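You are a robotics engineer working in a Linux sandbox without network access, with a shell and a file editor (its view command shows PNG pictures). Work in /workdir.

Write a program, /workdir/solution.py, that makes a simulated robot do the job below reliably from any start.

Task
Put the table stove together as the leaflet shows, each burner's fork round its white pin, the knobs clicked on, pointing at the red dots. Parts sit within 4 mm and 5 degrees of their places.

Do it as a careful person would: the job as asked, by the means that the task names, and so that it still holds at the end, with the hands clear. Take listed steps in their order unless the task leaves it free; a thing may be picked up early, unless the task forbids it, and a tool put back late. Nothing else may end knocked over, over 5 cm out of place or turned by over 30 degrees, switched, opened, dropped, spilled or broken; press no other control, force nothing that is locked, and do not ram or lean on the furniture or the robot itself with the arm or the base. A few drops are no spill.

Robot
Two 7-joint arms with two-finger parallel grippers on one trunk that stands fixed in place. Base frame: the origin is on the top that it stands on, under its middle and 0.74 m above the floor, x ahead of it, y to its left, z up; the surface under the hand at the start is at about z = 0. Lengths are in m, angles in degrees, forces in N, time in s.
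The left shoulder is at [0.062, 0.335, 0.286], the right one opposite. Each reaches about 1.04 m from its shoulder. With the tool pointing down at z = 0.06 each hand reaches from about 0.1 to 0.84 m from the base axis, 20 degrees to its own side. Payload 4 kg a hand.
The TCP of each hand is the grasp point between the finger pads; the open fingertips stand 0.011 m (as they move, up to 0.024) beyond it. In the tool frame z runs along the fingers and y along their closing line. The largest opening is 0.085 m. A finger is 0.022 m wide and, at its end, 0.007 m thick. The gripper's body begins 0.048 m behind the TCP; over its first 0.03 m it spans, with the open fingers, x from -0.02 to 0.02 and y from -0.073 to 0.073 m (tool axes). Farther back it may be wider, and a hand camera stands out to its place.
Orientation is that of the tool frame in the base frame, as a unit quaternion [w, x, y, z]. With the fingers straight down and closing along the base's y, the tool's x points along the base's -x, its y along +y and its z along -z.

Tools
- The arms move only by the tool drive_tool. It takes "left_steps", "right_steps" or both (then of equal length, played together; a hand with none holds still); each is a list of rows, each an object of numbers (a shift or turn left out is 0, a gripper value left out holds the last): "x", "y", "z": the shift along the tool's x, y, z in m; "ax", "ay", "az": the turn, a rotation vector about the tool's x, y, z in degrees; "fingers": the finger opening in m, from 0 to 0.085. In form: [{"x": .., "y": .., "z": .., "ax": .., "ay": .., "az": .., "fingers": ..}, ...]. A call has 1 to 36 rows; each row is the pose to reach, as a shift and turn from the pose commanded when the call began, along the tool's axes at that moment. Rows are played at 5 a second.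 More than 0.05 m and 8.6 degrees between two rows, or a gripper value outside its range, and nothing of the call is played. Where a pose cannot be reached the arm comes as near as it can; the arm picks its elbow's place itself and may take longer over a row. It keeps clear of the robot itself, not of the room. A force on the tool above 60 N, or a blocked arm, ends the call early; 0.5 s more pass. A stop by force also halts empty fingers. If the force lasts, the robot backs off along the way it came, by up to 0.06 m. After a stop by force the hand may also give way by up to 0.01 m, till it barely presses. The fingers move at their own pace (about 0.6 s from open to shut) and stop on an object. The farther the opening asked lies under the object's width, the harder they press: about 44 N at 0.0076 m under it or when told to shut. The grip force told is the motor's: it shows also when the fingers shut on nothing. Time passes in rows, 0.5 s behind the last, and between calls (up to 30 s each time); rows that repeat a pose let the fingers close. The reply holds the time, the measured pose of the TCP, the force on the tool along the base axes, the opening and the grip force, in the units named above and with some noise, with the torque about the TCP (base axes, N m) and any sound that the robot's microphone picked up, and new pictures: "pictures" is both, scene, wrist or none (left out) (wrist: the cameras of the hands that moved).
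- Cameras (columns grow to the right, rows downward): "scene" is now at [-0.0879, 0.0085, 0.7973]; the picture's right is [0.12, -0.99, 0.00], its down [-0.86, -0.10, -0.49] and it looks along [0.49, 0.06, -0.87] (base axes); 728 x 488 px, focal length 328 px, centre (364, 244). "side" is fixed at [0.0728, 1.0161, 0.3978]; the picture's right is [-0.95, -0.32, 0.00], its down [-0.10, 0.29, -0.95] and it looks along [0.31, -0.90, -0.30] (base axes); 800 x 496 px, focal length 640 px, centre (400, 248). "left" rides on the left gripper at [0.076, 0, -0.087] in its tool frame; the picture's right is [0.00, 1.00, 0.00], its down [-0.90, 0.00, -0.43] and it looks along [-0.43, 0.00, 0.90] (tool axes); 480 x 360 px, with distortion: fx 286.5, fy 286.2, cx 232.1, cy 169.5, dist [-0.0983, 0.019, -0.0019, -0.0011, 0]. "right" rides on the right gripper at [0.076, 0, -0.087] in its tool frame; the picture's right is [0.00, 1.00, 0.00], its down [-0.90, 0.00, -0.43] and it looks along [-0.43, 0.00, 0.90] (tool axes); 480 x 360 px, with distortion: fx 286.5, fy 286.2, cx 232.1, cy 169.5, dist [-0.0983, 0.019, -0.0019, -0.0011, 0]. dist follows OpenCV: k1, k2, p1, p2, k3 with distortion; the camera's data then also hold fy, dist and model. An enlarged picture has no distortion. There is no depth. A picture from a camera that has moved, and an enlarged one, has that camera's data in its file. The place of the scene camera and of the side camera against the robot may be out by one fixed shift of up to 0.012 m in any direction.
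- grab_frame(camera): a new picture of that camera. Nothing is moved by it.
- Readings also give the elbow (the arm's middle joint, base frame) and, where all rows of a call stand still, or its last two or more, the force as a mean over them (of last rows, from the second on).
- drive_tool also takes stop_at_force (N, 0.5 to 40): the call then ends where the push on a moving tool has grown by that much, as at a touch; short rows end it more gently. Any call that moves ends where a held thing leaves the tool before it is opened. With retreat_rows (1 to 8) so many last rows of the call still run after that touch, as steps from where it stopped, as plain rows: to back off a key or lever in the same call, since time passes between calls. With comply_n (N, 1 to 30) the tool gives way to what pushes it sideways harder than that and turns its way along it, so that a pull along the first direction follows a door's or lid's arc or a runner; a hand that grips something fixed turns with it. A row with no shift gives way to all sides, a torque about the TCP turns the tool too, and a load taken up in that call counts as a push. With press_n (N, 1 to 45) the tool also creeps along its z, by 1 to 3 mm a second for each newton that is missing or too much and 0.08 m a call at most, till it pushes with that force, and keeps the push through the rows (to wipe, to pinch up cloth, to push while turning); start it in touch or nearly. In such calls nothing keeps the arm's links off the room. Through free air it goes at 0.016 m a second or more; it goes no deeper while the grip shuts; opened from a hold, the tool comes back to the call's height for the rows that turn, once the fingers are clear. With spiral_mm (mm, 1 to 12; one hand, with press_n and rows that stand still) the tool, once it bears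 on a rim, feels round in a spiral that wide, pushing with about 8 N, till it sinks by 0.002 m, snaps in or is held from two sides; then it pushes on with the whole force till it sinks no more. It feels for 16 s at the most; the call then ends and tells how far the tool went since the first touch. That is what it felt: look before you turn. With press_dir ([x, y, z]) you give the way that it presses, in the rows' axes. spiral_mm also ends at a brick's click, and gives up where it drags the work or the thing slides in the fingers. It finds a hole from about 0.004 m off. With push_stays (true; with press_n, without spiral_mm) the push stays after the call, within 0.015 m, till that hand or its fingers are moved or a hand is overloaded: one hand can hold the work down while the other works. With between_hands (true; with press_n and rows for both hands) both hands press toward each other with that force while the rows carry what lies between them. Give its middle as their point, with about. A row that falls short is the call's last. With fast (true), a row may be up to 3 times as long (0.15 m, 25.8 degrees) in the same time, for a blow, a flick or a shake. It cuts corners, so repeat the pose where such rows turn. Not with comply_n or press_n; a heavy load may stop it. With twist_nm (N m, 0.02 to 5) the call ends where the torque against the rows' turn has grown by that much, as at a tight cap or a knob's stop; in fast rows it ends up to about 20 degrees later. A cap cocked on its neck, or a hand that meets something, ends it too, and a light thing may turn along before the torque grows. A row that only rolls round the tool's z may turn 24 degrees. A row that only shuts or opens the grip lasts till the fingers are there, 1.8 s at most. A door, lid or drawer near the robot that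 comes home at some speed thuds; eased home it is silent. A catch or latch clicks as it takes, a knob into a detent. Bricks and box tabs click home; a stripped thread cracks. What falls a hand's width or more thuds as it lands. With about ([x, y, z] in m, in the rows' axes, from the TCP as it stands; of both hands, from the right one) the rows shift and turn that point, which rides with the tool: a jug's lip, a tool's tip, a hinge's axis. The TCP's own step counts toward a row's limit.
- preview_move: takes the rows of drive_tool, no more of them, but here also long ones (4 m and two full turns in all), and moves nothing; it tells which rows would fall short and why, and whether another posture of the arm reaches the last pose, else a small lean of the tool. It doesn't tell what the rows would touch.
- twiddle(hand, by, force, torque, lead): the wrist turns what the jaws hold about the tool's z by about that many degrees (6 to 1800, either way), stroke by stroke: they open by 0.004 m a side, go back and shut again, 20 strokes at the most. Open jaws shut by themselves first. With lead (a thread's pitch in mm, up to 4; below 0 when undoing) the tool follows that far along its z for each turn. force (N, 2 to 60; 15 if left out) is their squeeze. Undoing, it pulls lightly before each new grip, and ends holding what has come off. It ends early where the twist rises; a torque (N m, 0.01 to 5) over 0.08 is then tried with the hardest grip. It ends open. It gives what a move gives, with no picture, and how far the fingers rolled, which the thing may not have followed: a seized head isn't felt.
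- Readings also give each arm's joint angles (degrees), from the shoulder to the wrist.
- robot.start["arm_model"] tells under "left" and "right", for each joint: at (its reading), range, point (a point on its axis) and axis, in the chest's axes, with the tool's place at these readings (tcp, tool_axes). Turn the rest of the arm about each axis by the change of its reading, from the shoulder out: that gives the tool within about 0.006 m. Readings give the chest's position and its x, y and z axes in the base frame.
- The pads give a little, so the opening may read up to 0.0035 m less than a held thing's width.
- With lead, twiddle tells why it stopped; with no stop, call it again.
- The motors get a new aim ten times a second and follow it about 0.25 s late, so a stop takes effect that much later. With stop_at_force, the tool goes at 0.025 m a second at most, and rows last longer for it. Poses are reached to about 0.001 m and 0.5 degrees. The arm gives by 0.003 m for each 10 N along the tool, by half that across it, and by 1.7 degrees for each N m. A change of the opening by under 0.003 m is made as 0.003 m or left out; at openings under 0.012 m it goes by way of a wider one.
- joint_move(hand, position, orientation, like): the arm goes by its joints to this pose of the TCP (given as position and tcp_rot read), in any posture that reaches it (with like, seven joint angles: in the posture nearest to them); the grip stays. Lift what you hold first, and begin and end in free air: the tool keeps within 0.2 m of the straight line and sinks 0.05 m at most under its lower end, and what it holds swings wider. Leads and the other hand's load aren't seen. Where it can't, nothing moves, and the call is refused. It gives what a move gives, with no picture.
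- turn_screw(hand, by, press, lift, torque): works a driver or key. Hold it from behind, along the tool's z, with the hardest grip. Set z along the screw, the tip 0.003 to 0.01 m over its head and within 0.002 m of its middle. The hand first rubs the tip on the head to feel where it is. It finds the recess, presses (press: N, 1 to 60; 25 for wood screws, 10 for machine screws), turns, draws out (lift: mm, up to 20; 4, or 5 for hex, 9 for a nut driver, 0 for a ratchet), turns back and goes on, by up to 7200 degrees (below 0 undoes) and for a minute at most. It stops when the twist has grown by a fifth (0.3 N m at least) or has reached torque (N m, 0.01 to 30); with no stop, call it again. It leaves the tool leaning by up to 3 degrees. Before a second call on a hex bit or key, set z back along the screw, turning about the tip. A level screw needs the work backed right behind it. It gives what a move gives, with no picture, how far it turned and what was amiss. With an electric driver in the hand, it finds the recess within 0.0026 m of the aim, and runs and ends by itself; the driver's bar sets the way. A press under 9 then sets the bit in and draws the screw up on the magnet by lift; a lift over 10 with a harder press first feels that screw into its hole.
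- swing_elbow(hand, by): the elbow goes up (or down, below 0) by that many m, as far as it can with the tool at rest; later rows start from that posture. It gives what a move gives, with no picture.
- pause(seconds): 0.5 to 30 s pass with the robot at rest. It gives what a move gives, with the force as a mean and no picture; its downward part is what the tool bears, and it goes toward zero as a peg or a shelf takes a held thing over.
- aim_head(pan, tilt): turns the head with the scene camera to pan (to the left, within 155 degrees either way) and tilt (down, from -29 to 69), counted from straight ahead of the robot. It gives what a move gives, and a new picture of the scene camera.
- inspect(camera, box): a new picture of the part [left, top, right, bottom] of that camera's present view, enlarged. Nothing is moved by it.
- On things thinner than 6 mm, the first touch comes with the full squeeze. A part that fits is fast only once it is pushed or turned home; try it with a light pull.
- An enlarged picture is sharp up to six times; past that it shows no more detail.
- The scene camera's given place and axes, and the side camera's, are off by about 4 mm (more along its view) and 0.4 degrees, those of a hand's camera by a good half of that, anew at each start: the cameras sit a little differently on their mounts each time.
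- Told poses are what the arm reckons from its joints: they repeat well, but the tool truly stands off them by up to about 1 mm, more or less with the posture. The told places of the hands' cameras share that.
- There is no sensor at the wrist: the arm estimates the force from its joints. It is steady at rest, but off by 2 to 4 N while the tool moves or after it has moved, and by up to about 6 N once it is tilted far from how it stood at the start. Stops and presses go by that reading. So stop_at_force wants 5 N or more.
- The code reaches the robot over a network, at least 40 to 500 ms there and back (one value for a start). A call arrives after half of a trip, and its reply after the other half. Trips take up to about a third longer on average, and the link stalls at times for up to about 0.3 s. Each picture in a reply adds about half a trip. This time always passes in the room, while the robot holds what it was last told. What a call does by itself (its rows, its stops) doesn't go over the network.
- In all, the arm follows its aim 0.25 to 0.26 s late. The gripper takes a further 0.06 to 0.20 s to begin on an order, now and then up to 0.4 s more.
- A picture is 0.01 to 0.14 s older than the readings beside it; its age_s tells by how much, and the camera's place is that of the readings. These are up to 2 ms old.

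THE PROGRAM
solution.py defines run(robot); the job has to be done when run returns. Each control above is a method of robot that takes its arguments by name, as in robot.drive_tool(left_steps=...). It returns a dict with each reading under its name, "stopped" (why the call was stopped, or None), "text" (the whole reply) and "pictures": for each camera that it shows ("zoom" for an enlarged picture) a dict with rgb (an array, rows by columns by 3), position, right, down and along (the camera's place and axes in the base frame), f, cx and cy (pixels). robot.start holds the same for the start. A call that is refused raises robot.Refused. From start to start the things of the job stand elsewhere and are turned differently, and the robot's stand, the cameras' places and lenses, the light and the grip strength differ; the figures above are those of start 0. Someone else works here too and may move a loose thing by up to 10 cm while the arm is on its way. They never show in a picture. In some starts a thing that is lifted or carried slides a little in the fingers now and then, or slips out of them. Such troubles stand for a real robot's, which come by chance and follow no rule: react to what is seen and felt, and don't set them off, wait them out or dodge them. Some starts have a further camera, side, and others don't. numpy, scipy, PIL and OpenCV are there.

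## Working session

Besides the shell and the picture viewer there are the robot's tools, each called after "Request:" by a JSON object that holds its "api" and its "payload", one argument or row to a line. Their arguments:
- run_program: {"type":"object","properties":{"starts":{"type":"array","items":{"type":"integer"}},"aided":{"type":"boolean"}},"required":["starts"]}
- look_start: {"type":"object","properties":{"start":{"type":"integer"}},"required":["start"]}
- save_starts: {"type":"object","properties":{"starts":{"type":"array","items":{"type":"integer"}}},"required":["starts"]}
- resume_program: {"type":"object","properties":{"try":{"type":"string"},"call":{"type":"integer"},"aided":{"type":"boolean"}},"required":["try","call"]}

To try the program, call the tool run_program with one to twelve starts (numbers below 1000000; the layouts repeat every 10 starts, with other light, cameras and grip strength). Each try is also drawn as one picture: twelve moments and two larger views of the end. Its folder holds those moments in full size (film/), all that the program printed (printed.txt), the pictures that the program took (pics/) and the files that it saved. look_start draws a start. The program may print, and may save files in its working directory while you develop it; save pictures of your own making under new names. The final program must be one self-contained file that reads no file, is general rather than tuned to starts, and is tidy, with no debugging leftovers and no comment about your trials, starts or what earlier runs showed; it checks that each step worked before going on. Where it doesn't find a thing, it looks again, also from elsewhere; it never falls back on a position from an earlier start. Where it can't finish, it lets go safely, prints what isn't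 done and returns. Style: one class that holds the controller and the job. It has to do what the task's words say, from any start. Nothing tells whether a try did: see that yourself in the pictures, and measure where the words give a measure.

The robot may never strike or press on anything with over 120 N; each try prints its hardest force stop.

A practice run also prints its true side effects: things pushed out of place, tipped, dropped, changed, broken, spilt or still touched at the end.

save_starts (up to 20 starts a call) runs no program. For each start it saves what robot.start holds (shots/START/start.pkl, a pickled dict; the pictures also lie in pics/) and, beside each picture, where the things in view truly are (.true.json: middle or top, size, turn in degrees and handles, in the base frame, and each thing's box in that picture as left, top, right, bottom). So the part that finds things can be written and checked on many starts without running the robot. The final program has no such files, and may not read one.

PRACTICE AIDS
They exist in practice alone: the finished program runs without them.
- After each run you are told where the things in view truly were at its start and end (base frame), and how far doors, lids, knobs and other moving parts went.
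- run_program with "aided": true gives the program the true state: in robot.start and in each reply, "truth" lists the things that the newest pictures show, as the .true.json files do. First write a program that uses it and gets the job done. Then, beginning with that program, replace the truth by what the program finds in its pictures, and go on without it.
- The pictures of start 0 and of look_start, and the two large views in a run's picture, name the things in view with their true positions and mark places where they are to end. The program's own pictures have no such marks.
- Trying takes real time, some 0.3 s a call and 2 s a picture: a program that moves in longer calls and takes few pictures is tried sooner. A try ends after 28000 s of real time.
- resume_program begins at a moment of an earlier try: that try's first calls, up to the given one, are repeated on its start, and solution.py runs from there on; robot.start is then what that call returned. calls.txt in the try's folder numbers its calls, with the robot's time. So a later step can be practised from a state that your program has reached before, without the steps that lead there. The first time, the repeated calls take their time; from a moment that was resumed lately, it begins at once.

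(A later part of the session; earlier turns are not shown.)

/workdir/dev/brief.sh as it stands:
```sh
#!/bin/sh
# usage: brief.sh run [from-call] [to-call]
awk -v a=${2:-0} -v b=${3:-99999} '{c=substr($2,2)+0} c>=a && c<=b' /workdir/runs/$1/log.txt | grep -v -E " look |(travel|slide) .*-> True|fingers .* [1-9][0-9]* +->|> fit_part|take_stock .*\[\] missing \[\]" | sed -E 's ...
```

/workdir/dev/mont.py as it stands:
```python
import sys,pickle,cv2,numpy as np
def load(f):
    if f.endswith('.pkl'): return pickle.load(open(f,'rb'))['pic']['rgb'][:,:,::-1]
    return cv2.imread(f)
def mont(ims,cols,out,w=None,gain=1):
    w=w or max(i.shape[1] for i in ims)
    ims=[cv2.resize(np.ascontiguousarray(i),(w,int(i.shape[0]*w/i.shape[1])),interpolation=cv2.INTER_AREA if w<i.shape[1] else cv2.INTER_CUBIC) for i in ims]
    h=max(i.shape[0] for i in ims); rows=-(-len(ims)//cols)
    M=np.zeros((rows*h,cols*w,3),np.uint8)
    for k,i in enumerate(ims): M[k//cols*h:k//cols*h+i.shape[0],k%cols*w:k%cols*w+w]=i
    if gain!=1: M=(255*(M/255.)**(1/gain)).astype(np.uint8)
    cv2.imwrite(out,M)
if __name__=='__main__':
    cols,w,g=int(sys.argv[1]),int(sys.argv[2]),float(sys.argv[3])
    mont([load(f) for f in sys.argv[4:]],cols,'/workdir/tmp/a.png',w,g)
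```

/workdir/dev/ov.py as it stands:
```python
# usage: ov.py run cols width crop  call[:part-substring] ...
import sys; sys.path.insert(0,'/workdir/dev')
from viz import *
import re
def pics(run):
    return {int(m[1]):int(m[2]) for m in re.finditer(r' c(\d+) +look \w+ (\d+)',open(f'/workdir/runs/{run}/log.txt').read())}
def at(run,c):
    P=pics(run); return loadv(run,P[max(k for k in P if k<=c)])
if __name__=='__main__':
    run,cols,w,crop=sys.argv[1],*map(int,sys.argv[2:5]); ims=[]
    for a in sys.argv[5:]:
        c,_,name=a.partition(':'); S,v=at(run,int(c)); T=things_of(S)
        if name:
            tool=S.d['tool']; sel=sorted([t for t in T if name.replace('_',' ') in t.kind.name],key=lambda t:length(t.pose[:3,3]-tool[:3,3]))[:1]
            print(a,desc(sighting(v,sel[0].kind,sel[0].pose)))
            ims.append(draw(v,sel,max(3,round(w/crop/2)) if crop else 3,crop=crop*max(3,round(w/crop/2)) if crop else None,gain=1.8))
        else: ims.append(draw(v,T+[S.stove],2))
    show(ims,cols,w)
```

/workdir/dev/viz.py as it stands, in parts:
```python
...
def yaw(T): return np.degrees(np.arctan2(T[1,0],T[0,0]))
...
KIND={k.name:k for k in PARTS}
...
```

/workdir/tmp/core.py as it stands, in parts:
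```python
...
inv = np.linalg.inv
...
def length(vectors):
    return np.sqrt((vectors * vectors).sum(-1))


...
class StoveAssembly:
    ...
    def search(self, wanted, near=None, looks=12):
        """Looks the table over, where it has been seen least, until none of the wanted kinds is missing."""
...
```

Request:
{"api": "run_program", "payload": {
  "starts": [3,4,5,6,7,8],
  "aided": true
}}

```text
start 3: the program ran to its end; ended at 272 s after 139 calls; force stops 0; side effects: stove small burner is still touched; picture: runs/013_start3/film.png
truly, at the start (base frame, m): table stove middle [0.356, -0.26, 0.057], turned -90.0 degrees; drip pan middle [0.198, 0.03, 0.008], turned -97.0 degrees; large burner middle [0.218, 0.158, 0.016], turned -158.0 degrees; large flame ring middle [0.415, 0.345, 0.01], turned 133.0 degrees; large burner cap middle [0.17, 0.302, 0.008], turned 100.0 degrees; pan support middle [0.501, 0.041, 0.037], turned -10.0 degrees; knob ring middle [0.35, 0.053, 0.005], turned -147.0 degrees; drip pan middle [0.29, -0.55, 0.008], turned -90.0 degrees; small burner middle [0.102, -0.595, 0.016], turned 159.0 degrees; small flame ring middle [0.16, -0.391, 0.01], turned 150.0 degrees; small burner cap middle [0.358, -0.777, 0.008], turned 149.0 degrees; pan support middle [0.452, -0.555, 0.037], turned -92.0 degrees; knob ring middle [0.509, -0.716, 0.005], turned 92.0 degrees; gas knob middle [0.305, 0.334, 0.014], turned -93.0 degrees; gas knob middle [0.226, -0.72, 0.014], turned -6.0 degrees; leaflet middle [0.706, -0.351, 0.133], turned -90.0 degrees
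truly, at the end (base frame, m): table stove middle [0.356, -0.26, 0.057], turned -90.0 degrees; drip pan middle [0.392, -0.344, 0.078], turned -155.0 degrees; large burner middle [0.397, -0.159, 0.092], turned -91.0 degrees; large flame ring middle [0.415, 0.345, 0.01], turned 133.0 degrees; large burner cap middle [0.17, 0.302, 0.008], turned 100.0 degrees; pan support middle [0.501, 0.041, 0.037], turned -10.0 degrees; knob ring middle [0.35, 0.053, 0.005], turned -147.0 degrees; drip pan middle [0.391, -0.159, 0.078], turned -16.0 degrees; small burner middle [0.194, -0.581, 0.344], turned -145.0 degrees; small flame ring middle [0.16, -0.391, 0.01], turned 150.0 degrees; small burner cap middle [0.358, -0.777, 0.008], turned 149.0 degrees; pan support middle [0.452, -0.555, 0.037], turned -92.0 degrees; knob ring middle [0.509, -0.716, 0.005], turned 92.0 degrees; gas knob middle [0.305, 0.334, 0.014], turned -93.0 degrees; gas knob middle [0.226, -0.72, 0.014], turned -6.0 degrees
Stopped: the small burner could not be set down.
real 259 pics 41

start 4: the program ran to its end; ended at 751 s after 395 calls; force stops 0; side effects: none; picture: runs/013_start4/film.png
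truly, at the start (base frame, m): table stove middle [0.334, 0.036, 0.057], turned -25.0 degrees; drip pan middle [0.262, 0.338, 0.008], turned -100.0 degrees; large burner middle [0.146, 0.478, 0.016], turned 36.0 degrees; large flame ring middle [0.57, 0.563, 0.01], turned 7.0 degrees; large burner cap middle [0.292, 0.479, 0.008], turned 160.0 degrees; pan support middle [0.475, 0.363, 0.037], turned -76.0 degrees; knob ring middle [0.441, 0.638, 0.005], turned 5.0 degrees; drip pan middle [0.216, -0.259, 0.008], turned -88.0 degrees; small burner middle [0.25, -0.398, 0.016], turned -56.0 degrees; small flame ring middle [0.552, -0.502, 0.01], turned -7.0 degrees; small burner cap middle [0.623, -0.319, 0.008], turned 44.0 degrees; pan support middle [0.466, -0.31, 0.037], turned 0.0 degrees; knob ring middle [0.614, -0.419, 0.005], turned 31.0 degrees; gas knob middle [0.206, 0.565, 0.014], turned 77.0 degrees; gas knob middle [0.182, -0.499, 0.014], turned 135.0 degrees; leaflet middle [0.683, -0.008, 0.133], turned -89.0 degrees
truly, at the end (base frame, m): table stove middle [0.334, 0.036, 0.057], turned -25.0 degrees; drip pan middle [0.424, 0.034, 0.078], turned -22.0 degrees; large burner middle [0.259, 0.115, 0.092], turned -25.0 degrees; large flame ring middle [0.257, 0.109, 0.11], turned -82.0 degrees; large burner cap middle [0.257, 0.11, 0.12], turned 76.0 degrees; pan support middle [0.425, 0.033, 0.107], turned -115.0 degrees; knob ring middle [0.206, -0.002, 0.075], turned -130.0 degrees; drip pan middle [0.258, 0.11, 0.078], turned -101.0 degrees; small burner middle [0.427, 0.039, 0.092], turned -24.0 degrees; small flame ring middle [0.425, 0.035, 0.11], turned 59.0 degrees; small burner cap middle [0.425, 0.035, 0.12], turned 85.0 degrees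; pan support middle [0.258, 0.109, 0.107], turned 65.0 degrees; knob ring middle [0.373, -0.078, 0.075], turned 80.0 degrees; gas knob middle [0.206, 0.565, 0.014], turned 77.0 degrees; gas knob middle [0.182, -0.499, 0.014], turned 135.0 degrees
Stopped: the gas knob could not be fitted.
real 578 pics 109

start 5: the program ran to its end; ended at 777 s after 384 calls; force stops 0; side effects: none; picture: runs/013_start5/film.png
truly, at the start (base frame, m): table stove middle [0.302, 0.043, 0.057], turned 175.0 degrees; drip pan middle [0.211, 0.324, 0.008], turned 6.0 degrees; large burner middle [0.114, 0.523, 0.016], turned -135.0 degrees; large flame ring middle [0.366, 0.504, 0.01], turned -104.0 degrees; large burner cap middle [0.645, 0.424, 0.008], turned 118.0 degrees; pan support middle [0.465, 0.337, 0.037], turned -102.0 degrees; knob ring middle [0.587, 0.605, 0.005], turned -151.0 degrees; drip pan middle [0.291, -0.232, 0.008], turned -149.0 degrees; small burner middle [0.202, -0.371, 0.016], turned -56.0 degrees; small flame ring middle [0.376, -0.385, 0.01], turned 135.0 degrees; small burner cap middle [0.481, -0.461, 0.008], turned 150.0 degrees; pan support middle [0.527, -0.287, 0.037], turned -68.0 degrees; knob ring middle [0.204, -0.462, 0.005], turned 15.0 degrees; gas knob middle [0.248, 0.527, 0.014], turned -101.0 degrees; gas knob middle [0.33, -0.477, 0.014], turned 33.0 degrees; leaflet middle [0.677, 0.083, 0.133], turned -93.0 degrees
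truly, at the end (base frame, m): table stove middle [0.302, 0.043, 0.057], turned 175.0 degrees; drip pan middle [0.4, -0.001, 0.078], turned 0.0 degrees; large burner middle [0.4, -0.006, 0.092], turned 175.0 degrees; large flame ring middle [0.4, -0.002, 0.11], turned 171.0 degrees; large burner cap middle [0.401, -0.002, 0.12], turned 53.0 degrees; pan support middle [0.218, 0.016, 0.107], turned 175.0 degrees; knob ring middle [0.411, 0.122, 0.075], turned 114.0 degrees; drip pan middle [0.216, 0.015, 0.078], turned -63.0 degrees; small burner middle [0.216, 0.009, 0.092], turned 176.0 degrees; small flame ring middle [0.216, 0.015, 0.11], turned -139.0 degrees; small burner cap middle [0.216, 0.016, 0.12], turned -125.0 degrees; pan support middle [0.401, -0.001, 0.107], turned -95.0 degrees; knob ring middle [0.228, 0.138, 0.075], turned 101.0 degrees; gas knob middle [0.248, 0.527, 0.014], turned -101.0 degrees; gas knob middle [0.411, 0.121, 0.093], turned 175.0 degrees
Stopped: the gas knob could not be fitted.
real 503 pics 112

start 6: the program ran to its end; ended at 592 s after 351 calls; force stops 0; side effects: none; picture: runs/013_start6/film.png
truly, at the start (base frame, m): table stove middle [0.316, -0.276, 0.057], turned -93.0 degrees; drip pan middle [0.2, 0.034, 0.008], turned 62.0 degrees; large burner middle [0.039, 0.126, 0.016], turned 150.0 degrees; large flame ring middle [0.057, -0.115, 0.01], turned 131.0 degrees; large burner cap middle [0.286, 0.276, 0.008], turned 107.0 degrees; pan support middle [0.592, 0.15, 0.037], turned -122.0 degrees; knob ring middle [0.339, 0.178, 0.005], turned -54.0 degrees; drip pan middle [0.249, -0.572, 0.008], turned -84.0 degrees; small burner middle [0.13, -0.701, 0.016], turned 174.0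 degrees; small flame ring middle [0.366, -0.836, 0.01], turned 153.0 degrees; small burner cap middle [0.229, -0.826, 0.008], turned -75.0 degrees; pan support middle [0.533, -0.645, 0.037], turned -170.0 degrees; knob ring middle [0.564, -0.793, 0.005], turned -116.0 degrees; gas knob middle [0.155, 0.204, 0.014], turned -14.0 degrees; gas knob middle [0.246, -0.72, 0.014], turned 95.0 degrees; leaflet middle [0.606, -0.272, 0.133], turned -91.0 degrees
truly, at the end (base frame, m): table stove middle [0.316, -0.276, 0.057], turned -93.0 degrees; drip pan middle [0.356, -0.177, 0.078], turned 30.0 degrees; large burner middle [0.362, -0.177, 0.092], turned -92.0 degrees; large flame ring middle [0.356, -0.176, 0.11], turned 173.0 degrees; large burner cap middle [0.356, -0.177, 0.12], turned 60.0 degrees; pan support middle [0.347, -0.361, 0.107], turned 177.0 degrees; knob ring middle [0.233, -0.171, 0.075], turned 31.0 degrees; drip pan middle [0.347, -0.361, 0.078], turned -40.0 degrees; small burner middle [0.352, -0.361, 0.092], turned -92.0 degrees; small flame ring middle [0.347, -0.36, 0.11], turned -150.0 degrees; small burner cap middle [0.347, -0.361, 0.12], turned -3.0 degrees; pan support middle [0.356, -0.176, 0.107], turned -93.0 degrees; knob ring middle [0.224, -0.355, 0.075], turned 151.0 degrees; gas knob middle [0.224, -0.355, 0.093], turned -93.0 degrees; gas knob middle [0.233, -0.171, 0.093], turned -93.0 degrees
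The stove is put together.
real 422 pics 100

start 7: the program ran to its end; ended at 566 s after 268 calls; force stops 0; side effects: stove small cap is still touched; picture: runs/013_start7/film.png
truly, at the start (base frame, m): table stove middle [0.254, -0.296, 0.057], turned 93.0 degrees; drip pan middle [0.188, 0.041, 0.008], turned 40.0 degrees; large burner middle [0.095, 0.185, 0.016], turned -67.0 degrees; large flame ring middle [0.606, 0.115, 0.01], turned -8.0 degrees; large burner cap middle [0.371, 0.261, 0.008], turned 150.0 degrees; pan support middle [0.387, 0.021, 0.037], turned -100.0 degrees; knob ring middle [0.439, 0.18, 0.005], turned 170.0 degrees; drip pan middle [0.062, -0.603, 0.008], turned 160.0 degrees; small burner middle [0.261, -0.739, 0.016], turned 18.0 degrees; small flame ring middle [0.257, -0.593, 0.01], turned -34.0 degrees; small burner cap middle [0.476, -0.789, 0.008], turned 114.0 degrees; pan support middle [0.416, -0.618, 0.037], turned 173.0 degrees; knob ring middle [0.454, -0.879, 0.005], turned -129.0 degrees; gas knob middle [0.175, 0.189, 0.014], turned 111.0 degrees; gas knob middle [0.269, -0.844, 0.014], turned 165.0 degrees; leaflet middle [0.634, -0.305, 0.133], turned -88.0 degrees
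truly, at the end (base frame, m): table stove middle [0.254, -0.296, 0.057], turned 93.0 degrees; drip pan middle [0.216, -0.214, 0.078], turned 88.0 degrees; large burner middle [0.218, -0.398, 0.092], turned 93.0 degrees; large flame ring middle [0.224, -0.398, 0.11], turned 42.0 degrees; large burner cap middle [0.225, -0.398, 0.12], turned 156.0 degrees; pan support middle [0.387, 0.021, 0.037], turned -100.0 degrees; knob ring middle [0.439, 0.18, 0.005], turned 170.0 degrees; drip pan middle [0.224, -0.398, 0.078], turned 134.0 degrees; small burner middle [0.209, -0.214, 0.092], turned 93.0 degrees; small flame ring middle [0.215, -0.215, 0.11], turned 44.0 degrees; small burner cap middle [0.192, -0.578, 0.346], turned 66.0 degrees; pan support middle [0.416, -0.618, 0.037], turned 173.0 degrees; knob ring middle [0.454, -0.879, 0.005], turned -129.0 degrees; gas knob middle [0.175, 0.189, 0.014], turned 111.0 degrees; gas knob middle [0.269, -0.844, 0.014], turned 165.0 degrees
Stopped: the small burner cap could not be set down.
real 405 pics 79

start 8: the program ran to its end; ended at 691 s after 385 calls; force stops 0; side effects: none; picture: runs/013_start8/film.png
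truly, at the start (base frame, m): table stove middle [0.353, -0.069, 0.057], turned -89.0 degrees; drip pan middle [0.096, 0.172, 0.008], turned -169.0 degrees; large burner middle [0.174, 0.441, 0.016], turned 64.0 degrees; large flame ring middle [0.383, 0.536, 0.01], turned -87.0 degrees; large burner cap middle [0.468, 0.421, 0.008], turned -88.0 degrees; pan support middle [0.486, 0.277, 0.037], turned 84.0 degrees; knob ring middle [0.283, 0.349, 0.005], turned -26.0 degrees; drip pan middle [0.383, -0.368, 0.008], turned -78.0 degrees; small burner middle [0.135, -0.516, 0.016], turned 83.0 degrees; small flame ring middle [0.181, -0.379, 0.01], turned 9.0 degrees; small burner cap middle [0.392, -0.571, 0.008], turned -180.0 degrees; pan support middle [0.608, -0.381, 0.037], turned 145.0 degrees; knob ring middle [0.525, -0.604, 0.005], turned 173.0 degrees; gas knob middle [0.258, 0.427, 0.014], turned -10.0 degrees; gas knob middle [0.24, -0.549, 0.014], turned -137.0 degrees; leaflet middle [0.71, -0.005, 0.133], turned -89.0 degrees
truly, at the end (base frame, m): table stove middle [0.353, -0.069, 0.057], turned -89.0 degrees; drip pan middle [0.39, -0.151, 0.078], turned 148.0 degrees; large burner middle [0.393, 0.033, 0.092], turned -90.0 degrees; large flame ring middle [0.388, 0.032, 0.11], turned 179.0 degrees; large burner cap middle [0.388, 0.032, 0.12], turned -129.0 degrees; pan support middle [0.389, -0.152, 0.107], turned 0.0 degrees; knob ring middle [0.265, 0.032, 0.075], turned -73.0 degrees; drip pan middle [0.388, 0.034, 0.078], turned -32.0 degrees; small burner middle [0.395, -0.151, 0.092], turned -89.0 degrees; small flame ring middle [0.39, -0.151, 0.11], turned -81.0 degrees; small burner cap middle [0.39, -0.151, 0.12], turned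 -118.0 degrees; pan support middle [0.387, 0.032, 0.107], turned -89.0 degrees; knob ring middle [0.267, -0.152, 0.075], turned -134.0 degrees; gas knob middle [0.258, 0.427, 0.014], turned -10.0 degrees; gas knob middle [0.24, -0.549, 0.014], turned -137.0 degrees
Stopped: the gas knob could not be fitted.
real 522 pics 110
```

```bash
cd /workdir; for s in 3 4 5 6 7 8; do echo == $s; dev/brief.sh 013_start$s | grep -E "OFF|False|!!|REFUSED|lose|SLIP|LANDED|spot<" | grep -v "stop_at_force'" | uniq -f1 | cut -c1-170 | head -24; done
```

```text
== 3
c116 find_in_hand -> True s0.83 change[-1.2 -0.6 0.1][-0.1 -1.3 -0.2] E[-0.3 0.1 -0.2]dy-6 tt1/1 OFF
c118 find_in_hand -> True s0.66 change[-0.1 -0.2 0.2][-0.1 0. 0.3] E[-0.3 -0.5 0. ]dy-6 tt0/0 OFF
c119 lower <389.7 -343.1 117.3 y0.7 t1.1> small burner True -> False 
c122 find_in_hand -> True s0.66 change[-1.8 0. 9.5][ 0.1 10.9 -0.5] E[ -6.9 -0. -10.3]dy-7 tt11/11 OFF
c124 find_in_hand -> True s0.44 change[ 0.2 -0.3 -0.5][-0.1 -0.2 0.3] E[-8.4 -0.7 -7.7]dy-7 tt1/0 OFF
c125 lower <400.8 -343.4 125.3 y0.5 t9.6> small burner True -> False 
c128 find_in_hand -> True s0.44 change[0.9 0.1 0.2][-0.1 2.7 -0.3] E[-8.9 0.1 -9. ]dy-7 tt3/3 OFF
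c130 find_in_hand -> True s0.41 change[ 0.3 0.4 -0.5][-0.1 -0. 0.2] E[-8.5 0. -8.1]dy-7 tt1/0 OFF
c131 lower <401.6 -343.3 124.8 y0.4 t12.3> small burner True -> False 
c134 find_in_hand -> True s0.00 change[ 1. -0.4 0.3][ 0.3 2.5 -0.5] E[-8.7 -0.2 -8.4]dy-6 tt3/3 OFF
c136 find_in_hand -> True s0.00 change[-0.4 -0.5 -0.4][ 0.1 -0.1 -0.3] E[-9.7 -0.4 -7.6]dy-6 tt1/0 OFF
c137 lower <403.0 -343.2 124.4 y-0.3 t14.7> small burner True -> False 
c138 set_down 1 -> False 
== 4
c266 !! joint_move ['stopped (left hand): the held thing left the tool; the commanded pose is now the measured one']
c266 travel left <206.3 -2.9 133.5 y-84.5 t1.0> -> False err[306.9 445. -25.8] 98.4 q[14 34 1 99 -1 47 1] F[0.2, -1.3, 1.1] w0.0
c266 set_down 0 -> False 
c266 SLIP knob ring left <513.2 442.1 107.7 y13.9 t0.2>
c269 LANDED {'name': 'knob ring', 'centre': [0.509, 0.469, 0.005], 'size': [0.048, 0.048, 0.009], 'yaw': -31.0, 'tilt': 0, 'foot_top_z': [0.0, 0.009]}
c331 measure left -> False gas knob<205.6 566.3 0.0 y77.9 t0.0>s0.54n80
c331 lose gas knob<205.7 566.5 0.0 y76.8 t0.0>s0.92n91 -> None 
c331 pick gas knob 0 -> False 
c340 measure left -> False gas knob<205.6 566.4 0.0 y78.3 t0.0>s0.54n80
c340 lose gas knob<205.5 566.7 0.0 y77.5 t0.0>s0.95n79 -> None 
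c340 pick gas knob 0 -> False 
c349 measure left -> False gas knob<205.7 566.3 0.0 y78.1 t0.0>s0.50n80
c349 lose gas knob<205.6 566.7 0.0 y77.4 t0.0>s0.96n78 -> None 
c349 pick gas knob 0 -> False 
c358 measure left -> False gas knob<205.6 566.5 0.0 y77.0 t0.0>s0.59n80
c358 lose gas knob<205.6 566.7 0.0 y77.4 t0.0>s0.95n78 -> None 
c358 pick gas knob 0 -> False 
c367 measure left -> False gas knob<205.6 566.4 0.0 y78.5 t0.0>s0.57n80
c367 lose gas knob<205.5 566.4 0.0 y77.5 t0.0>s0.95n78 -> None 
c367 pick gas knob 0 -> False 
c376 measure left -> False gas knob<205.7 566.5 0.0 y78.1 t0.0>s0.57n80
c376 lose gas knob<205.3 566.8 0.0 y77.5 t0.0>s0.95n78 -> None 
c376 pick gas knob 0 -> False 
c385 measure left -> False gas knob<205.5 566.3 0.0 y77.5 t0.0>s0.56n80
== 5
c97 find_in_hand -> True s0.89 change[0.6 1. 0.1][-0.7 0.3 0.3] E[-0.1 2.8 -0.5]dy-1 tt1/1 OFF
c104 find_in_hand -> True s0.91 change[ 0.6 -0.4 0.3][ 0.1 -0.5 -0.1] E[1.9 1.2 0.2]dy-1 tt1/1 OFF
c121 find_in_hand -> True s0.67 change[-0.7 0.3 0.1][0.3 0.3 0.2] E[-0.2 -2.3 -0.4]dy0 tt0/1 OFF
c136 measure left -> False large flame ring<365.7 503.3 0.0 y0.0 t0.0>s0.00n102
c137 pick large flame ring 0 -> False 
c147 find_in_hand -> True s0.91 change[ 0.3 0.4 -0.2][-0.3 0.1 0. ] E[ 2.6 0.6 -0.1] tt1/0 OFF
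c336 !! drive_tool ['heard: snap']
c338 slide right <410.7 123.3 139.2 y85.0 t1.9> -> False err[ -0.8 0.4 -10.9] 0.4 q[ 52 46 2 71 -3 65 -31] F[2.0, -0.3, -0.1] w28.3
c347 measure left -> False gas knob<249.2 527.2 0.0 y-102.8 t0.0>s0.88n84
c348 pick gas knob 1 -> False 
c352 measure left -> False gas knob<249.7 527.2 0.0 y-102.9 t0.0>s0.86n84
c353 pick gas knob 1 -> False 
c357 measure left -> False gas knob<249.6 527.1 0.0 y-103.0 t0.0>s0.83n84
c358 pick gas knob 1 -> False 
c362 measure left -> False gas knob<249.6 527.0 0.0 y-102.7 t0.0>s0.83n84
c363 pick gas knob 1 -> False 
c367 measure left -> False gas knob<249.8 526.9 0.0 y-102.9 t0.0>s0.82n84
c368 pick gas knob 1 -> False 
c372 measure left -> False gas knob<249.8 527.3 0.0 y-102.8 t0.0>s0.85n84
c373 pick gas knob 1 -> False 
c377 measure left -> False gas knob<249.7 527.2 0.0 y-102.8 t0.0>s0.83n84
c378 pick gas knob 1 -> False 
c382 measure left -> False gas knob<249.8 527.0 0.0 y-102.8 t0.0>s0.87n84
c383 pick gas knob 1 -> False 
== 6
c325 !! drive_tool ['heard: snap']
== 7
c107 !! drive_tool ['stopped in row 2 (right hand): the held thing left the tool; the commanded pose is now the measured one']
c107 slide right <90.2 183.8 80.0 y-157.1 t8.0> -> False err[ 0.2 0.3 -0. ] 0.1 q[ 91 40 -1 94 -10 43 -104] F[0.0, -1.5, -0.6] w15.5
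c107 set_down 0 -> False 
c107 SLIP large burner right <90.4 184.1 80.0 y-157.1 t8.1>
c110 LANDED {'name': 'large burner', 'centre': [0.099, 0.175, 0.016], 'size': [0.054, 0.065, 0.031], 'yaw': -78.0, 'tilt': 0, 'foot_top_z': [0.0, 0.031]}
c188 measure right -> False small flame ring<258.0 -593.6 0.0 y0.0 t0.0>s0.96n77
c189 pick small flame ring 1 -> False 
c193 measure right -> False small flame ring<258.1 -593.7 0.0 y0.0 t0.0>s0.95n77
c194 pick small flame ring 1 -> False 
c198 measure right -> False small flame ring<257.8 -593.7 0.0 y0.0 t0.0>s0.95n77
c199 pick small flame ring 1 -> False 
c201 measure right -> False small flame ring<258.2 -593.5 0.0 y0.0 t0.0>s0.97n77
c201 lose small flame ring<258.1 -593.6 0.0 y0.0 t0.0>s0.99n77 -> None 
c201 pick small flame ring 1 -> False 
c266 set_down 1 -> False 
== 8
c137 measure left -> False large flame ring<383.5 537.5 0.0 y0.0 t0.0>s0.01n102
c138 pick large flame ring 0 -> False 
c215 find_in_hand -> True s0.91 change[-0.6 -0.6 -0.4][ 0.2 0.4 -0. ] E[-2.2 -1.2 0.8] tt1/0 OFF
c275 !! joint_move ['heard: thud', 'stopped (right hand): the held thing left the tool; the commanded pose is now the measured one']
c275 travel right <264.7 31.9 133.9 y30.6 t0.4> -> False err[ 241.2 -180.4 66.5] 25.9 q[22 29 0 89 0 62 17] F[0.7, 1.7, 0.0] w0.0
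c275 set_down 0 -> False 
c275 SLIP knob ring right <505.9 -148.5 200.4 y4.7 t0.2>
c278 LANDED {'name': 'knob ring', 'centre': [0.511, -0.158, 0.005], 'size': [0.048, 0.048, 0.009], 'yaw': -171.0, 'tilt': 0, 'foot_top_z': [0.0, 0.009]}
c325 find_in_hand -> True s0.90 change[-0.4 -0.2 0.2][ 0.7 -0. -0.1] E[-2. -1.2 -1.9] tt1/1 OFF
c327 find_in_hand -> True s0.89 change[-0. -0.2 0. ][ 0. 0. -0.] E[-2. -1.4 -1.9] tt0/0 OFF
c336 measure right -> False gas knob<239.4 -549.5 0.0 y-138.1 t0.0>s0.57n80
c336 lose gas knob<239.0 -550.0 0.0 y-136.2 t0.0>s0.95n73 -> None 
c336 pick gas knob 0 -> False 
c345 measure right -> False gas knob<239.9 -549.9 0.0 y-138.8 t0.0>s0.57n80
c345 lose gas knob<239.0 -549.5 0.0 y-136.0 t0.0>s0.98n85 -> None 
c345 pick gas knob 0 -> False 
c358 measure right -> False gas knob<239.3 -550.1 0.0 y-134.2 t0.0>s0.75n83
c359 pick gas knob 0 -> False 
c361 measure right -> False gas knob<239.1 -549.6 0.0 y-134.0 t0.0>s0.60n80
c361 lose gas knob<239.2 -549.7 0.0 y-134.3 t0.0>s0.68n80 -> None 
c361 pick gas knob 0 -> False 
c372 measure right -> False gas knob<239.2 -549.7 0.0 y-134.5 t0.0>s0.81n84
c373 pick gas knob 0 -> False 
c375 measure right -> False gas knob<239.9 -549.3 0.0 y-138.8 t0.0>s0.59n81
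```

```bash
cd /workdir; sed -i 's/c,_,name=a.partition(.:.); S,v=at(run,int(c))/c,_,name=a.partition(":"); r,_,c=c.rpartition("@"); S,v=at(run+r,int(c))/' dev/ov.py; dev/brief.sh 013_start3 108 120;  dev/brief.sh 013_start7 258 266; python3 dev/ov.py 013_start 4 480 60 4@331:gas 8@336:gas 8@358:gas 5@347:gas 7@188:small_flame 7@201:small_flame 7@262:small_burner_cap 7@266:small_burner_cap 3@110:small_burner 3@113:small_burner 3@118:small_burner 3@122:small_burner
```

```text
c108 measure right -> True small burner<104.2 -589.2 0.0 y158.5 t0.0>s0.86n147
c111 fingers right 0 -> None w41.9
c112 find_in_hand -> True s0.84 change[1.3 0.4 0.3][-0.2 0.3 0.2] E[-0.7 0.1 0.2]dy-1 tt0/1
c113 pick small burner 1 -> True 
c116 find_in_hand -> True s0.83 change[-1.2 -0.6 0.1][-0.1 -1.3 -0.2] E[-0.3 0.1 -0.2]dy-6 tt1/1 OFF
c116 find_stove right -> None stove<390.1 -250.6 -0.1 y-89.7 t0.0>s0.73n157
c118 find_in_hand -> True s0.66 change[-0.1 -0.2 0.2][-0.1 0. 0.3] E[-0.3 -0.5 0. ]dy-6 tt0/0 OFF
c118 find_stove right -> None stove<389.9 -250.4 -0.1 y-89.6 t0.0>s0.72n149
c119 slide right <389.7 -343.1 113.3 y0.7 t1.1> {'stop_at_force': 7} -> False err[-0.8 -0.2 18.5] 0.4 q[ -3 18 0 124 0 38 -3] F[-2.9, -1.0, -0.6] w41.6
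c119 lower <389.7 -343.1 117.3 y0.7 t1.1> small burner True -> False 
c258 fingers right 0 -> None w43.7
c259 find_in_hand -> True s1.00 change[-0.2 0.2 -1.1][ 0.2 -0.2 -0. ] E[-0.4 -0.1 1. ] tt0/0
c260 pick small burner cap 1 -> True 
c264 find_in_hand -> True s0.59 change[0.3 0.3 0.5][ 0.3 -0.3 -0. ] E[-1.2 -0.3 0.1] tt0/0
c264 find_stove right -> None stove<221.2 -306.0 -0.2 y92.8 t0.0>s0.71n158
c266 find_in_hand -> True s0.62 change[-4.8 0.4 6.6][ -0.1 -32. 0.1] E[-1.5 -0.9 -6.4] tt1/32
c266 find_stove right -> None stove<221.1 -306.2 -0.2 y92.8 t0.0>s0.76n153
c266 set_down 1 -> False 
4@331:gas gas knob [205.7 566.5   0. ] y76.8 t0.0 sh0.59 vis1.00 ev22
8@336:gas gas knob [ 239. -550.    0.] y-136.2 t0.0 sh0.60 vis1.00 ev24
8@358:gas gas knob [ 239.2 -549.7    0. ] y-134.3 t0.0 sh0.69 vis1.00 ev40
5@347:gas gas knob [249.5 527.6   0. ] y-103.6 t0.0 sh0.68 vis1.00 ev38
7@188:small_flame small flame ring [ 258.3 -593.6    0. ] y0.0 t0.0 sh0.90 vis1.00 ev103
7@201:small_flame small flame ring [ 258.1 -593.6    0. ] y0.0 t0.0 sh0.97 vis1.00 ev121
7@262:small_burner_cap small burner cap [ 475.7 -788.9   -0.1] y0.1 t0.1 sh0.26 vis0.90 ev-19
7@266:small_burner_cap small burner cap [ 216.8 -214.1  126.6] y32.7 t0.2 sh0.29 vis0.90 ev-16
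3@110:small_burner small burner [ 104.2 -589.9    0. ] y158.2 t0.0 sh0.67 vis1.00 ev66
3@113:small_burner small burner [ 104.1 -588.9    0.9] y158.6 t0.3 sh0.27 vis0.86 ev-44
3@118:small_burner small burner [ 390.2 -342.7  117.8] y-89.7 t0.4 sh0.77 vis0.88 ev80
3@122:small_burner small burner [ 390.3 -342.   128. ] y-89.5 t0.2 sh0.33 vis0.88 ev-31
```

View /workdir/tmp/a.png

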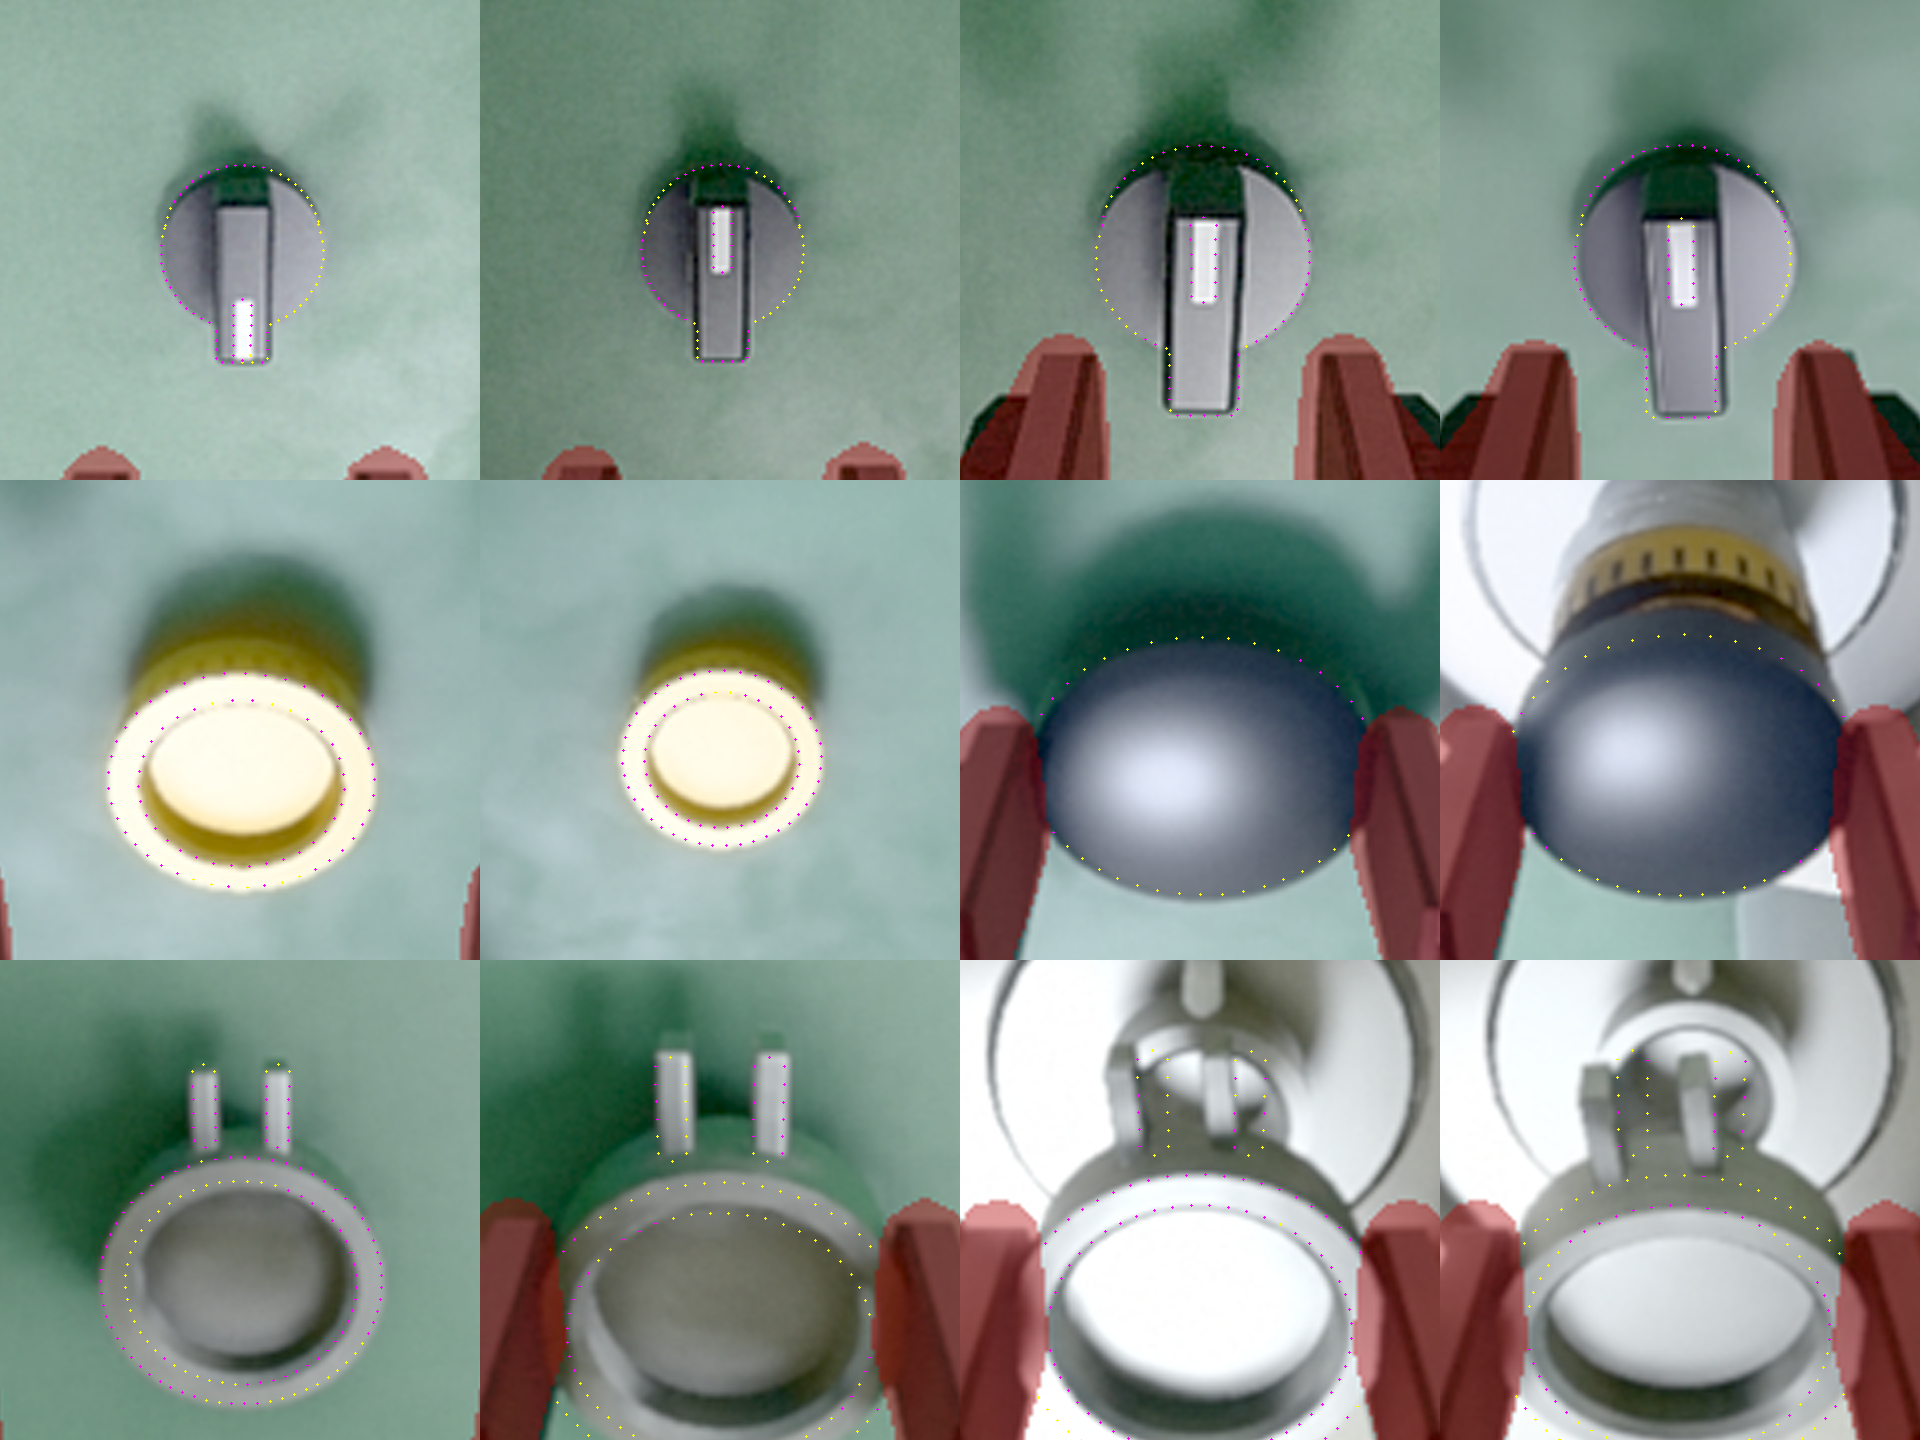

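```bash
cd /workdir; cat > dev/slides.py <<'E'
import sys; sys.path.insert(0,'/workdir/dev')
from viz import *
from ov import pics
def true_in_hand(d):
    k=KIND[d['held'][0]]; est=d['tool']@d['held'][1]
    T=[t for t in d['truth'] or [] if t['name']==k.name]
    if not T: return None
    t=min(T,key=lambda t:length(1000*np.array(t['centre'])-est[:3,3])); return t
if __name__=='__main__':
  for run in sys.argv[1:]:
    prev=None
    for c,n in pics(run).items():
        d=pickle.load(open(f'/workdir/runs/{run}/v{n:03d}.pkl','rb'))
        if not d['held']: prev=None; continue
        t=true_in_hand(d)
        if t is None: continue
        p=(inv(d['tool'])@np.r_[1000*np.array(t['centre']),1])[:3]; y=(t['yaw']-yaw(d['tool'])); 
        if prev is not None:
            dy=(y-prev[1]+180)%360-180
            if length(p-prev[0])>2 or abs(dy)>2.5 or abs(t['tilt']-prev[2])>2.5: print(run,c,t['name'],(p-prev[0]).round(1),'dyaw',round(dy,1),'tilt',prev[2],t['tilt'],'w',round(prev[3],1),round(d['w'],1))
        prev=(p,y,t['tilt'],d['w'])
E
python3 dev/slides.py $(cd runs; ls -d 011* 012* 013*)
```

```text
011_start0 309 small burner cap [-0.4  0.4  0.3] dyaw -0.1 tilt 0 6 w 43.6 43.6
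011_start0 311 small burner cap [ 0.2 -0.2 -0.6] dyaw -0.2 tilt 6 2 w 43.6 43.6
011_start0 318 small burner cap [-0.1  0.5  1. ] dyaw 0.3 tilt 1 5 w 43.6 43.6
012_start1 46 drip pan [-0.8  0.4  1.9] dyaw 0.1 tilt 0 2 w 4.9 4.9
012_start2 74 drip pan [0.7 0.  2.6] dyaw 0.0 tilt 0 2 w 3.1 3.1
012_start2 99 drip pan [-0.6  0.6  1.4] dyaw 3.3 tilt 0 2 w 4.8 3.7
012_start3 73 drip pan [-0.3 -0.8  2.4] dyaw -0.4 tilt 0 2 w 5.3 5.3
013_start3 75 drip pan [0.6 0.3 2.5] dyaw -0.3 tilt 0 2 w 5.3 5.3
013_start3 116 small burner [-0.4  0.1 -0.1] dyaw 5.1 tilt 0 1 w 41.9 41.6
013_start3 122 small burner [ 2.   0.5 -1.5] dyaw 1.5 tilt 0 11 w 41.6 41.6
013_start3 124 small burner [ 0.  -1.   0.6] dyaw -0.3 tilt 11 1 w 41.6 41.6
013_start4 59 drip pan [-1.1  0.1  1.8] dyaw 0.3 tilt 0 2 w 4.4 4.4
013_start4 141 large flame ring [-0.9 -0.  -0.2] dyaw -3.3 tilt 0 1 w 53.1 53.1
013_start4 205 small burner cap [-0.1  0.3 -0.2] dyaw -9.3 tilt 0 1 w 43.9 43.2
013_start4 247 pan support [-1.6  0.3  2.5] dyaw 0.1 tilt 0 4 w 4.8 4.8
013_start4 249 pan support [-0.  -0.1  0.8] dyaw -1.0 tilt 4 0 w 4.8 4.8
013_start5 78 drip pan [ 1.  -0.2  1.8] dyaw -0.2 tilt 0 2 w 3.6 3.6
013_start6 69 drip pan [-1.1 -0.6  1.8] dyaw 0.7 tilt 0 2 w 5.2 5.2
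013_start6 91 drip pan [-0.3 -0.1  2. ] dyaw -0.0 tilt 0 2 w 4.3 4.3
013_start7 241 large burner cap [ 0.8 -0.8  2.8] dyaw 3.4 tilt 0 0 w 55.5 54.8
013_start8 63 drip pan [0.6 0.7 2. ] dyaw 0.8 tilt 0 2 w 5.3 4.8
013_start8 83 drip pan [-0.2 -0.2  2.1] dyaw -0.1 tilt 0 2 w 4.8 4.8
013_start8 194 large burner cap [-0.2 -0.3 -0.2] dyaw 3.8 tilt 0 0 w 56.0 55.7
013_start8 325 knob ring [ 0.3 -0.1 -0.3] dyaw 4.6 tilt 0 1 w 47.3 46.5
```

```bash
cd /workdir; grep -B3 -A6 "heard: snap" runs/013_start[56]/log.txt -h | cut -c1-170; grep -A12 "c34[0-9].*find_stove" runs/013_start6/log.txt | tail -9 | cut -c1-170; python3 - <<'E'
import re,glob,collections,numpy as np
R=collections.defaultdict(list);S=collections.defaultdict(list)
for f in glob.glob('runs/01[23]_*/log.txt'):
    L=open(f).read().split('\n')
    for i,l in enumerate(L):
        m=re.search(r'lower <.*> (.*) True +-> True',l)
        if m and 'knob ' not in m[1]+' x' or m and 'ring' in m[1]: R[m[1]].append(float(re.search(r'err\[(.*?)\]',L[i-1])[1].split()[2])-4)
        m=re.search(r'sits_right \w+ (.*?)<(.*?) y.*-> (\w+) .*<(.*?) y.* t(.*)>s(.*)n',l)
        if m: e=np.array(m[4].split(),float)-np.array(m[2].split(),float); S[m[1]].append((np.hypot(*e[:2]),e[2],float(m[5]),float(m[6])))
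for k in S: a=np.array(S[k]); print(k,len(a),'short',np.percentile(R[k] or [0],[0,50,100]).round(1),'dxy',a[:,0].max().round(1),'dz',a[:,1].min().round(1),a[:,1].max().round(1),'tilt',a[:,2].max(),'share',a[:,3].min())
E
```

```text
 450 c334   find_in_hand view  -> True s0.63 change[ 0.3 -0.   0.2][0.1 0.5 0. ] E[ 0.5  0.6 -0.9]dy0 tt1/1
 450 c334   find_stove view right  -> None stove<308.6 7.5 -0.1 y175.1 t0.0>s0.98n41
 452 c335    slide right <410.8 122.9 111.3 y85.2 t2.1> {'stop_at_force': 7} -> False err[0.3 0.  4.3] 0.4 q[ 52  47   2  72  -2  63 -32] F[2.1, 1.1, 3.7] w12.0
 454 c336     !! drive_tool ['heard: snap']
 454 c336    slide right <410.8 122.9 103.3 y85.2 t2.1> {'stop_at_force': 28} -> False err[-0.  -0.4 10.9] 0.5 q[ 52  46   2  73  -3  62 -31] F[-2.6, -4.7, 20.1] w12.0
 454 c336   lower <410.8 122.9 115.3 y85.2 t2.1> gas knob True  -> True 
 456 c337   fingers right 28  -> None w28.3
 457 c338   slide right <410.7 123.3 139.2 y85.0 t1.9>  -> False err[ -0.8   0.4 -10.9] 0.4 q[ 52  46   2  71  -3  65 -31] F[2.0, -0.3, -0.1] w28.3
 457 c339   slide right <410.0 126.5 203.2 y84.9 t2.1>  -> True err[ 0.5 -0.1 -0.3] 0.1 q[ 52  42   2  64  -3  76 -31] F[0.3, 1.0, -0.4] w28.3
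 457 c339  set_down 0  -> True 
--
 394 c323   find_in_hand view  -> True s0.83 change[ 0.4  0.2 -0.3][-0.1  0.3  0.1] E[ 0.9 -0.2 -0.6]dy0 tt0/0
 394 c323   find_stove view right  -> None stove<351.9 -268.4 -0.3 y-92.8 t0.0>s0.81n47
 395 c324    slide right <234.0 -170.5 110.8 y-2.5 t0.6> {'stop_at_force': 7} -> False err[ 0.3 -0.4  4.5] 0.4 q[ 40  11   2 139   0  30  45] F[-0.7, 0.3, -0.5] w11.9
 397 c325     !! drive_tool ['heard: snap']
 397 c325    slide right <234.0 -170.5 102.8 y-2.5 t0.6> {'stop_at_force': 28} -> False err[-0.  -0.4 11.4] 0.4 q[ 40  12   2 139   0  29  45] F[-1.1, 1.0, -0.9] w11.9
 397 c325   lower <234.0 -170.5 114.8 y-2.5 t0.6> gas knob True  -> True 
 398 c326   fingers right 28  -> None w28.4
 398 c327   slide right <234.1 -170.9 139.2 y-2.7 t0.2>  -> True err[-0.3  0.2 -0.2] 0.4 q[ 39   7   2 137   0  36  44] F[-0.8, -0.1, -0.9] w28.4
 399 c328   slide right <234.4 -170.9 214.2 y-2.7 t0.2>  -> True err[0.4 0.3 0.3] 0.4 q[ 39  -2   2 128   1  55  43] F[-0.9, 0.9, -1.0] w28.4
 399 c328  set_down 0  -> True 
--
 415 c344   find_in_hand view  -> True s0.79 change[ 0.  -0.   0.2][-0.1 -0.  -0.1] E[ 0.6 -0.2 -0.7]dy0 tt1/0
 415 c344   find_stove view right  -> None stove<351.3 -268.6 -0.3 y-92.8 t0.0>s0.75n28
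 417 c345    slide right <225.8 -354.5 112.9 y-3.1 t16.8> {'stop_at_force': 7} -> False err[-0.2 -0.   4.3] 0.4 q[ -7  15   0 137  -1  44  -3] F[-0.9, -0.1, 2.5] w11.9
 419 c346     !! drive_tool ['heard: snap']
 419 c346    slide right <225.8 -354.5 104.9 y-3.1 t16.8> {'stop_at_force': 28} -> False err[-0.4 -0.3 11.2] 0.2 q[ -7  15   0 137  -1  44  -3] F[-1.5, 0.8, 0.2] w11.9
 419 c346   lower <225.8 -354.5 116.9 y-3.1 t16.8> gas knob True  -> True 
 419 c347   fingers right 28  -> None w28.4
 420 c348   slide right <232.5 -355.3 140.1 y-3.1 t16.6>  -> True err[ 0.3  0.7 -0.2] 0.1 q[ -7  12   0 134  -1  50  -3] F[-0.1, -0.7, -0.3] w28.4
 420 c349   slide right <253.9 -356.8 211.9 y-3.1 t16.6>  -> True err[ 0.   0.3 -0.3] 0.2 q[ -7   5   0 124  -1  68  -3] F[-0.1, 0.3, -0.2] w28.4
 420 c349  set_down 1  -> True 
 419 c346   lower <225.8 -354.5 116.9 y-3.1 t16.8> gas knob True  -> True 
 419 c347   fingers right 28  -> None w28.4
 420 c348   slide right <232.5 -355.3 140.1 y-3.1 t16.6>  -> True err[ 0.3  0.7 -0.2] 0.1 q[ -7  12   0 134  -1  50  -3] F[-0.1, -0.7, -0.3] w28.4
 420 c349   slide right <253.9 -356.8 211.9 y-3.1 t16.6>  -> True err[ 0.   0.3 -0.3] 0.2 q[ -7   5   0 124  -1  68  -3] F[-0.1, 0.3, -0.2] w28.4
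 420 c349  set_down 1  -> True 
 421 c350   look right 100
 421 c350  sits_right right gas knob<224.5 -354.3 79.7 y-92.8 t0.0>s0.91n91 1  -> True gas knob<224.4 -354.6 79.8 y-92.1 t0.5>s0.62n85
 421 c350 fit_part gas knob 1  -> None 
 422 c351 travel right <189.8 -574.1 368.0 y-62.0 t0.0>  -> True err[-0.6 -0.2  0.7] 0.4 q[-59  -5  -3 100   0  85   0] F[-0.8, -0.7, -0.4] w28.4
drip pan 18 short [-2.2 -0.2  1. ] dxy 0.9 dz -0.6 0.5 tilt 1.3 share 0.71
large burner 9 short [-0.1  0.3  0.7] dxy 1.3 dz -0.7 0.4 tilt 1.2 share 0.64
small burner 7 short [-0.5  0.2  2.2] dxy 0.9 dz -0.2 0.5 tilt 0.6 share 0.56
large flame ring 7 short [-0.2  0.4  1.2] dxy 2.3 dz -0.2 0.4 tilt 1.1 share 0.87
small flame ring 7 short [-0.8  0.5  2.2] dxy 1.4 dz -0.2 0.3 tilt 0.6 share 0.79
large burner cap 7 short [0.2 0.9 1.3] dxy 0.9 dz -0.5 0.2 tilt 2.8 share 0.8
small burner cap 5 short [0.1 0.8 1.7] dxy 1.6 dz -0.1 0.4 tilt 1.4 share 0.78
pan support 10 short [0.1 0.4 1.8] dxy 1.0 dz -0.4 1.2 tilt 0.3 share 0.87
knob ring 10 short [-1.3 -0.2  1.3] dxy 1.1 dz -1.1 0.6 tilt 3.0 share 0.8
gas knob 3 short [0. 0. 0.] dxy 1.0 dz 0.1 0.1 tilt 1.1 share 0.62
```

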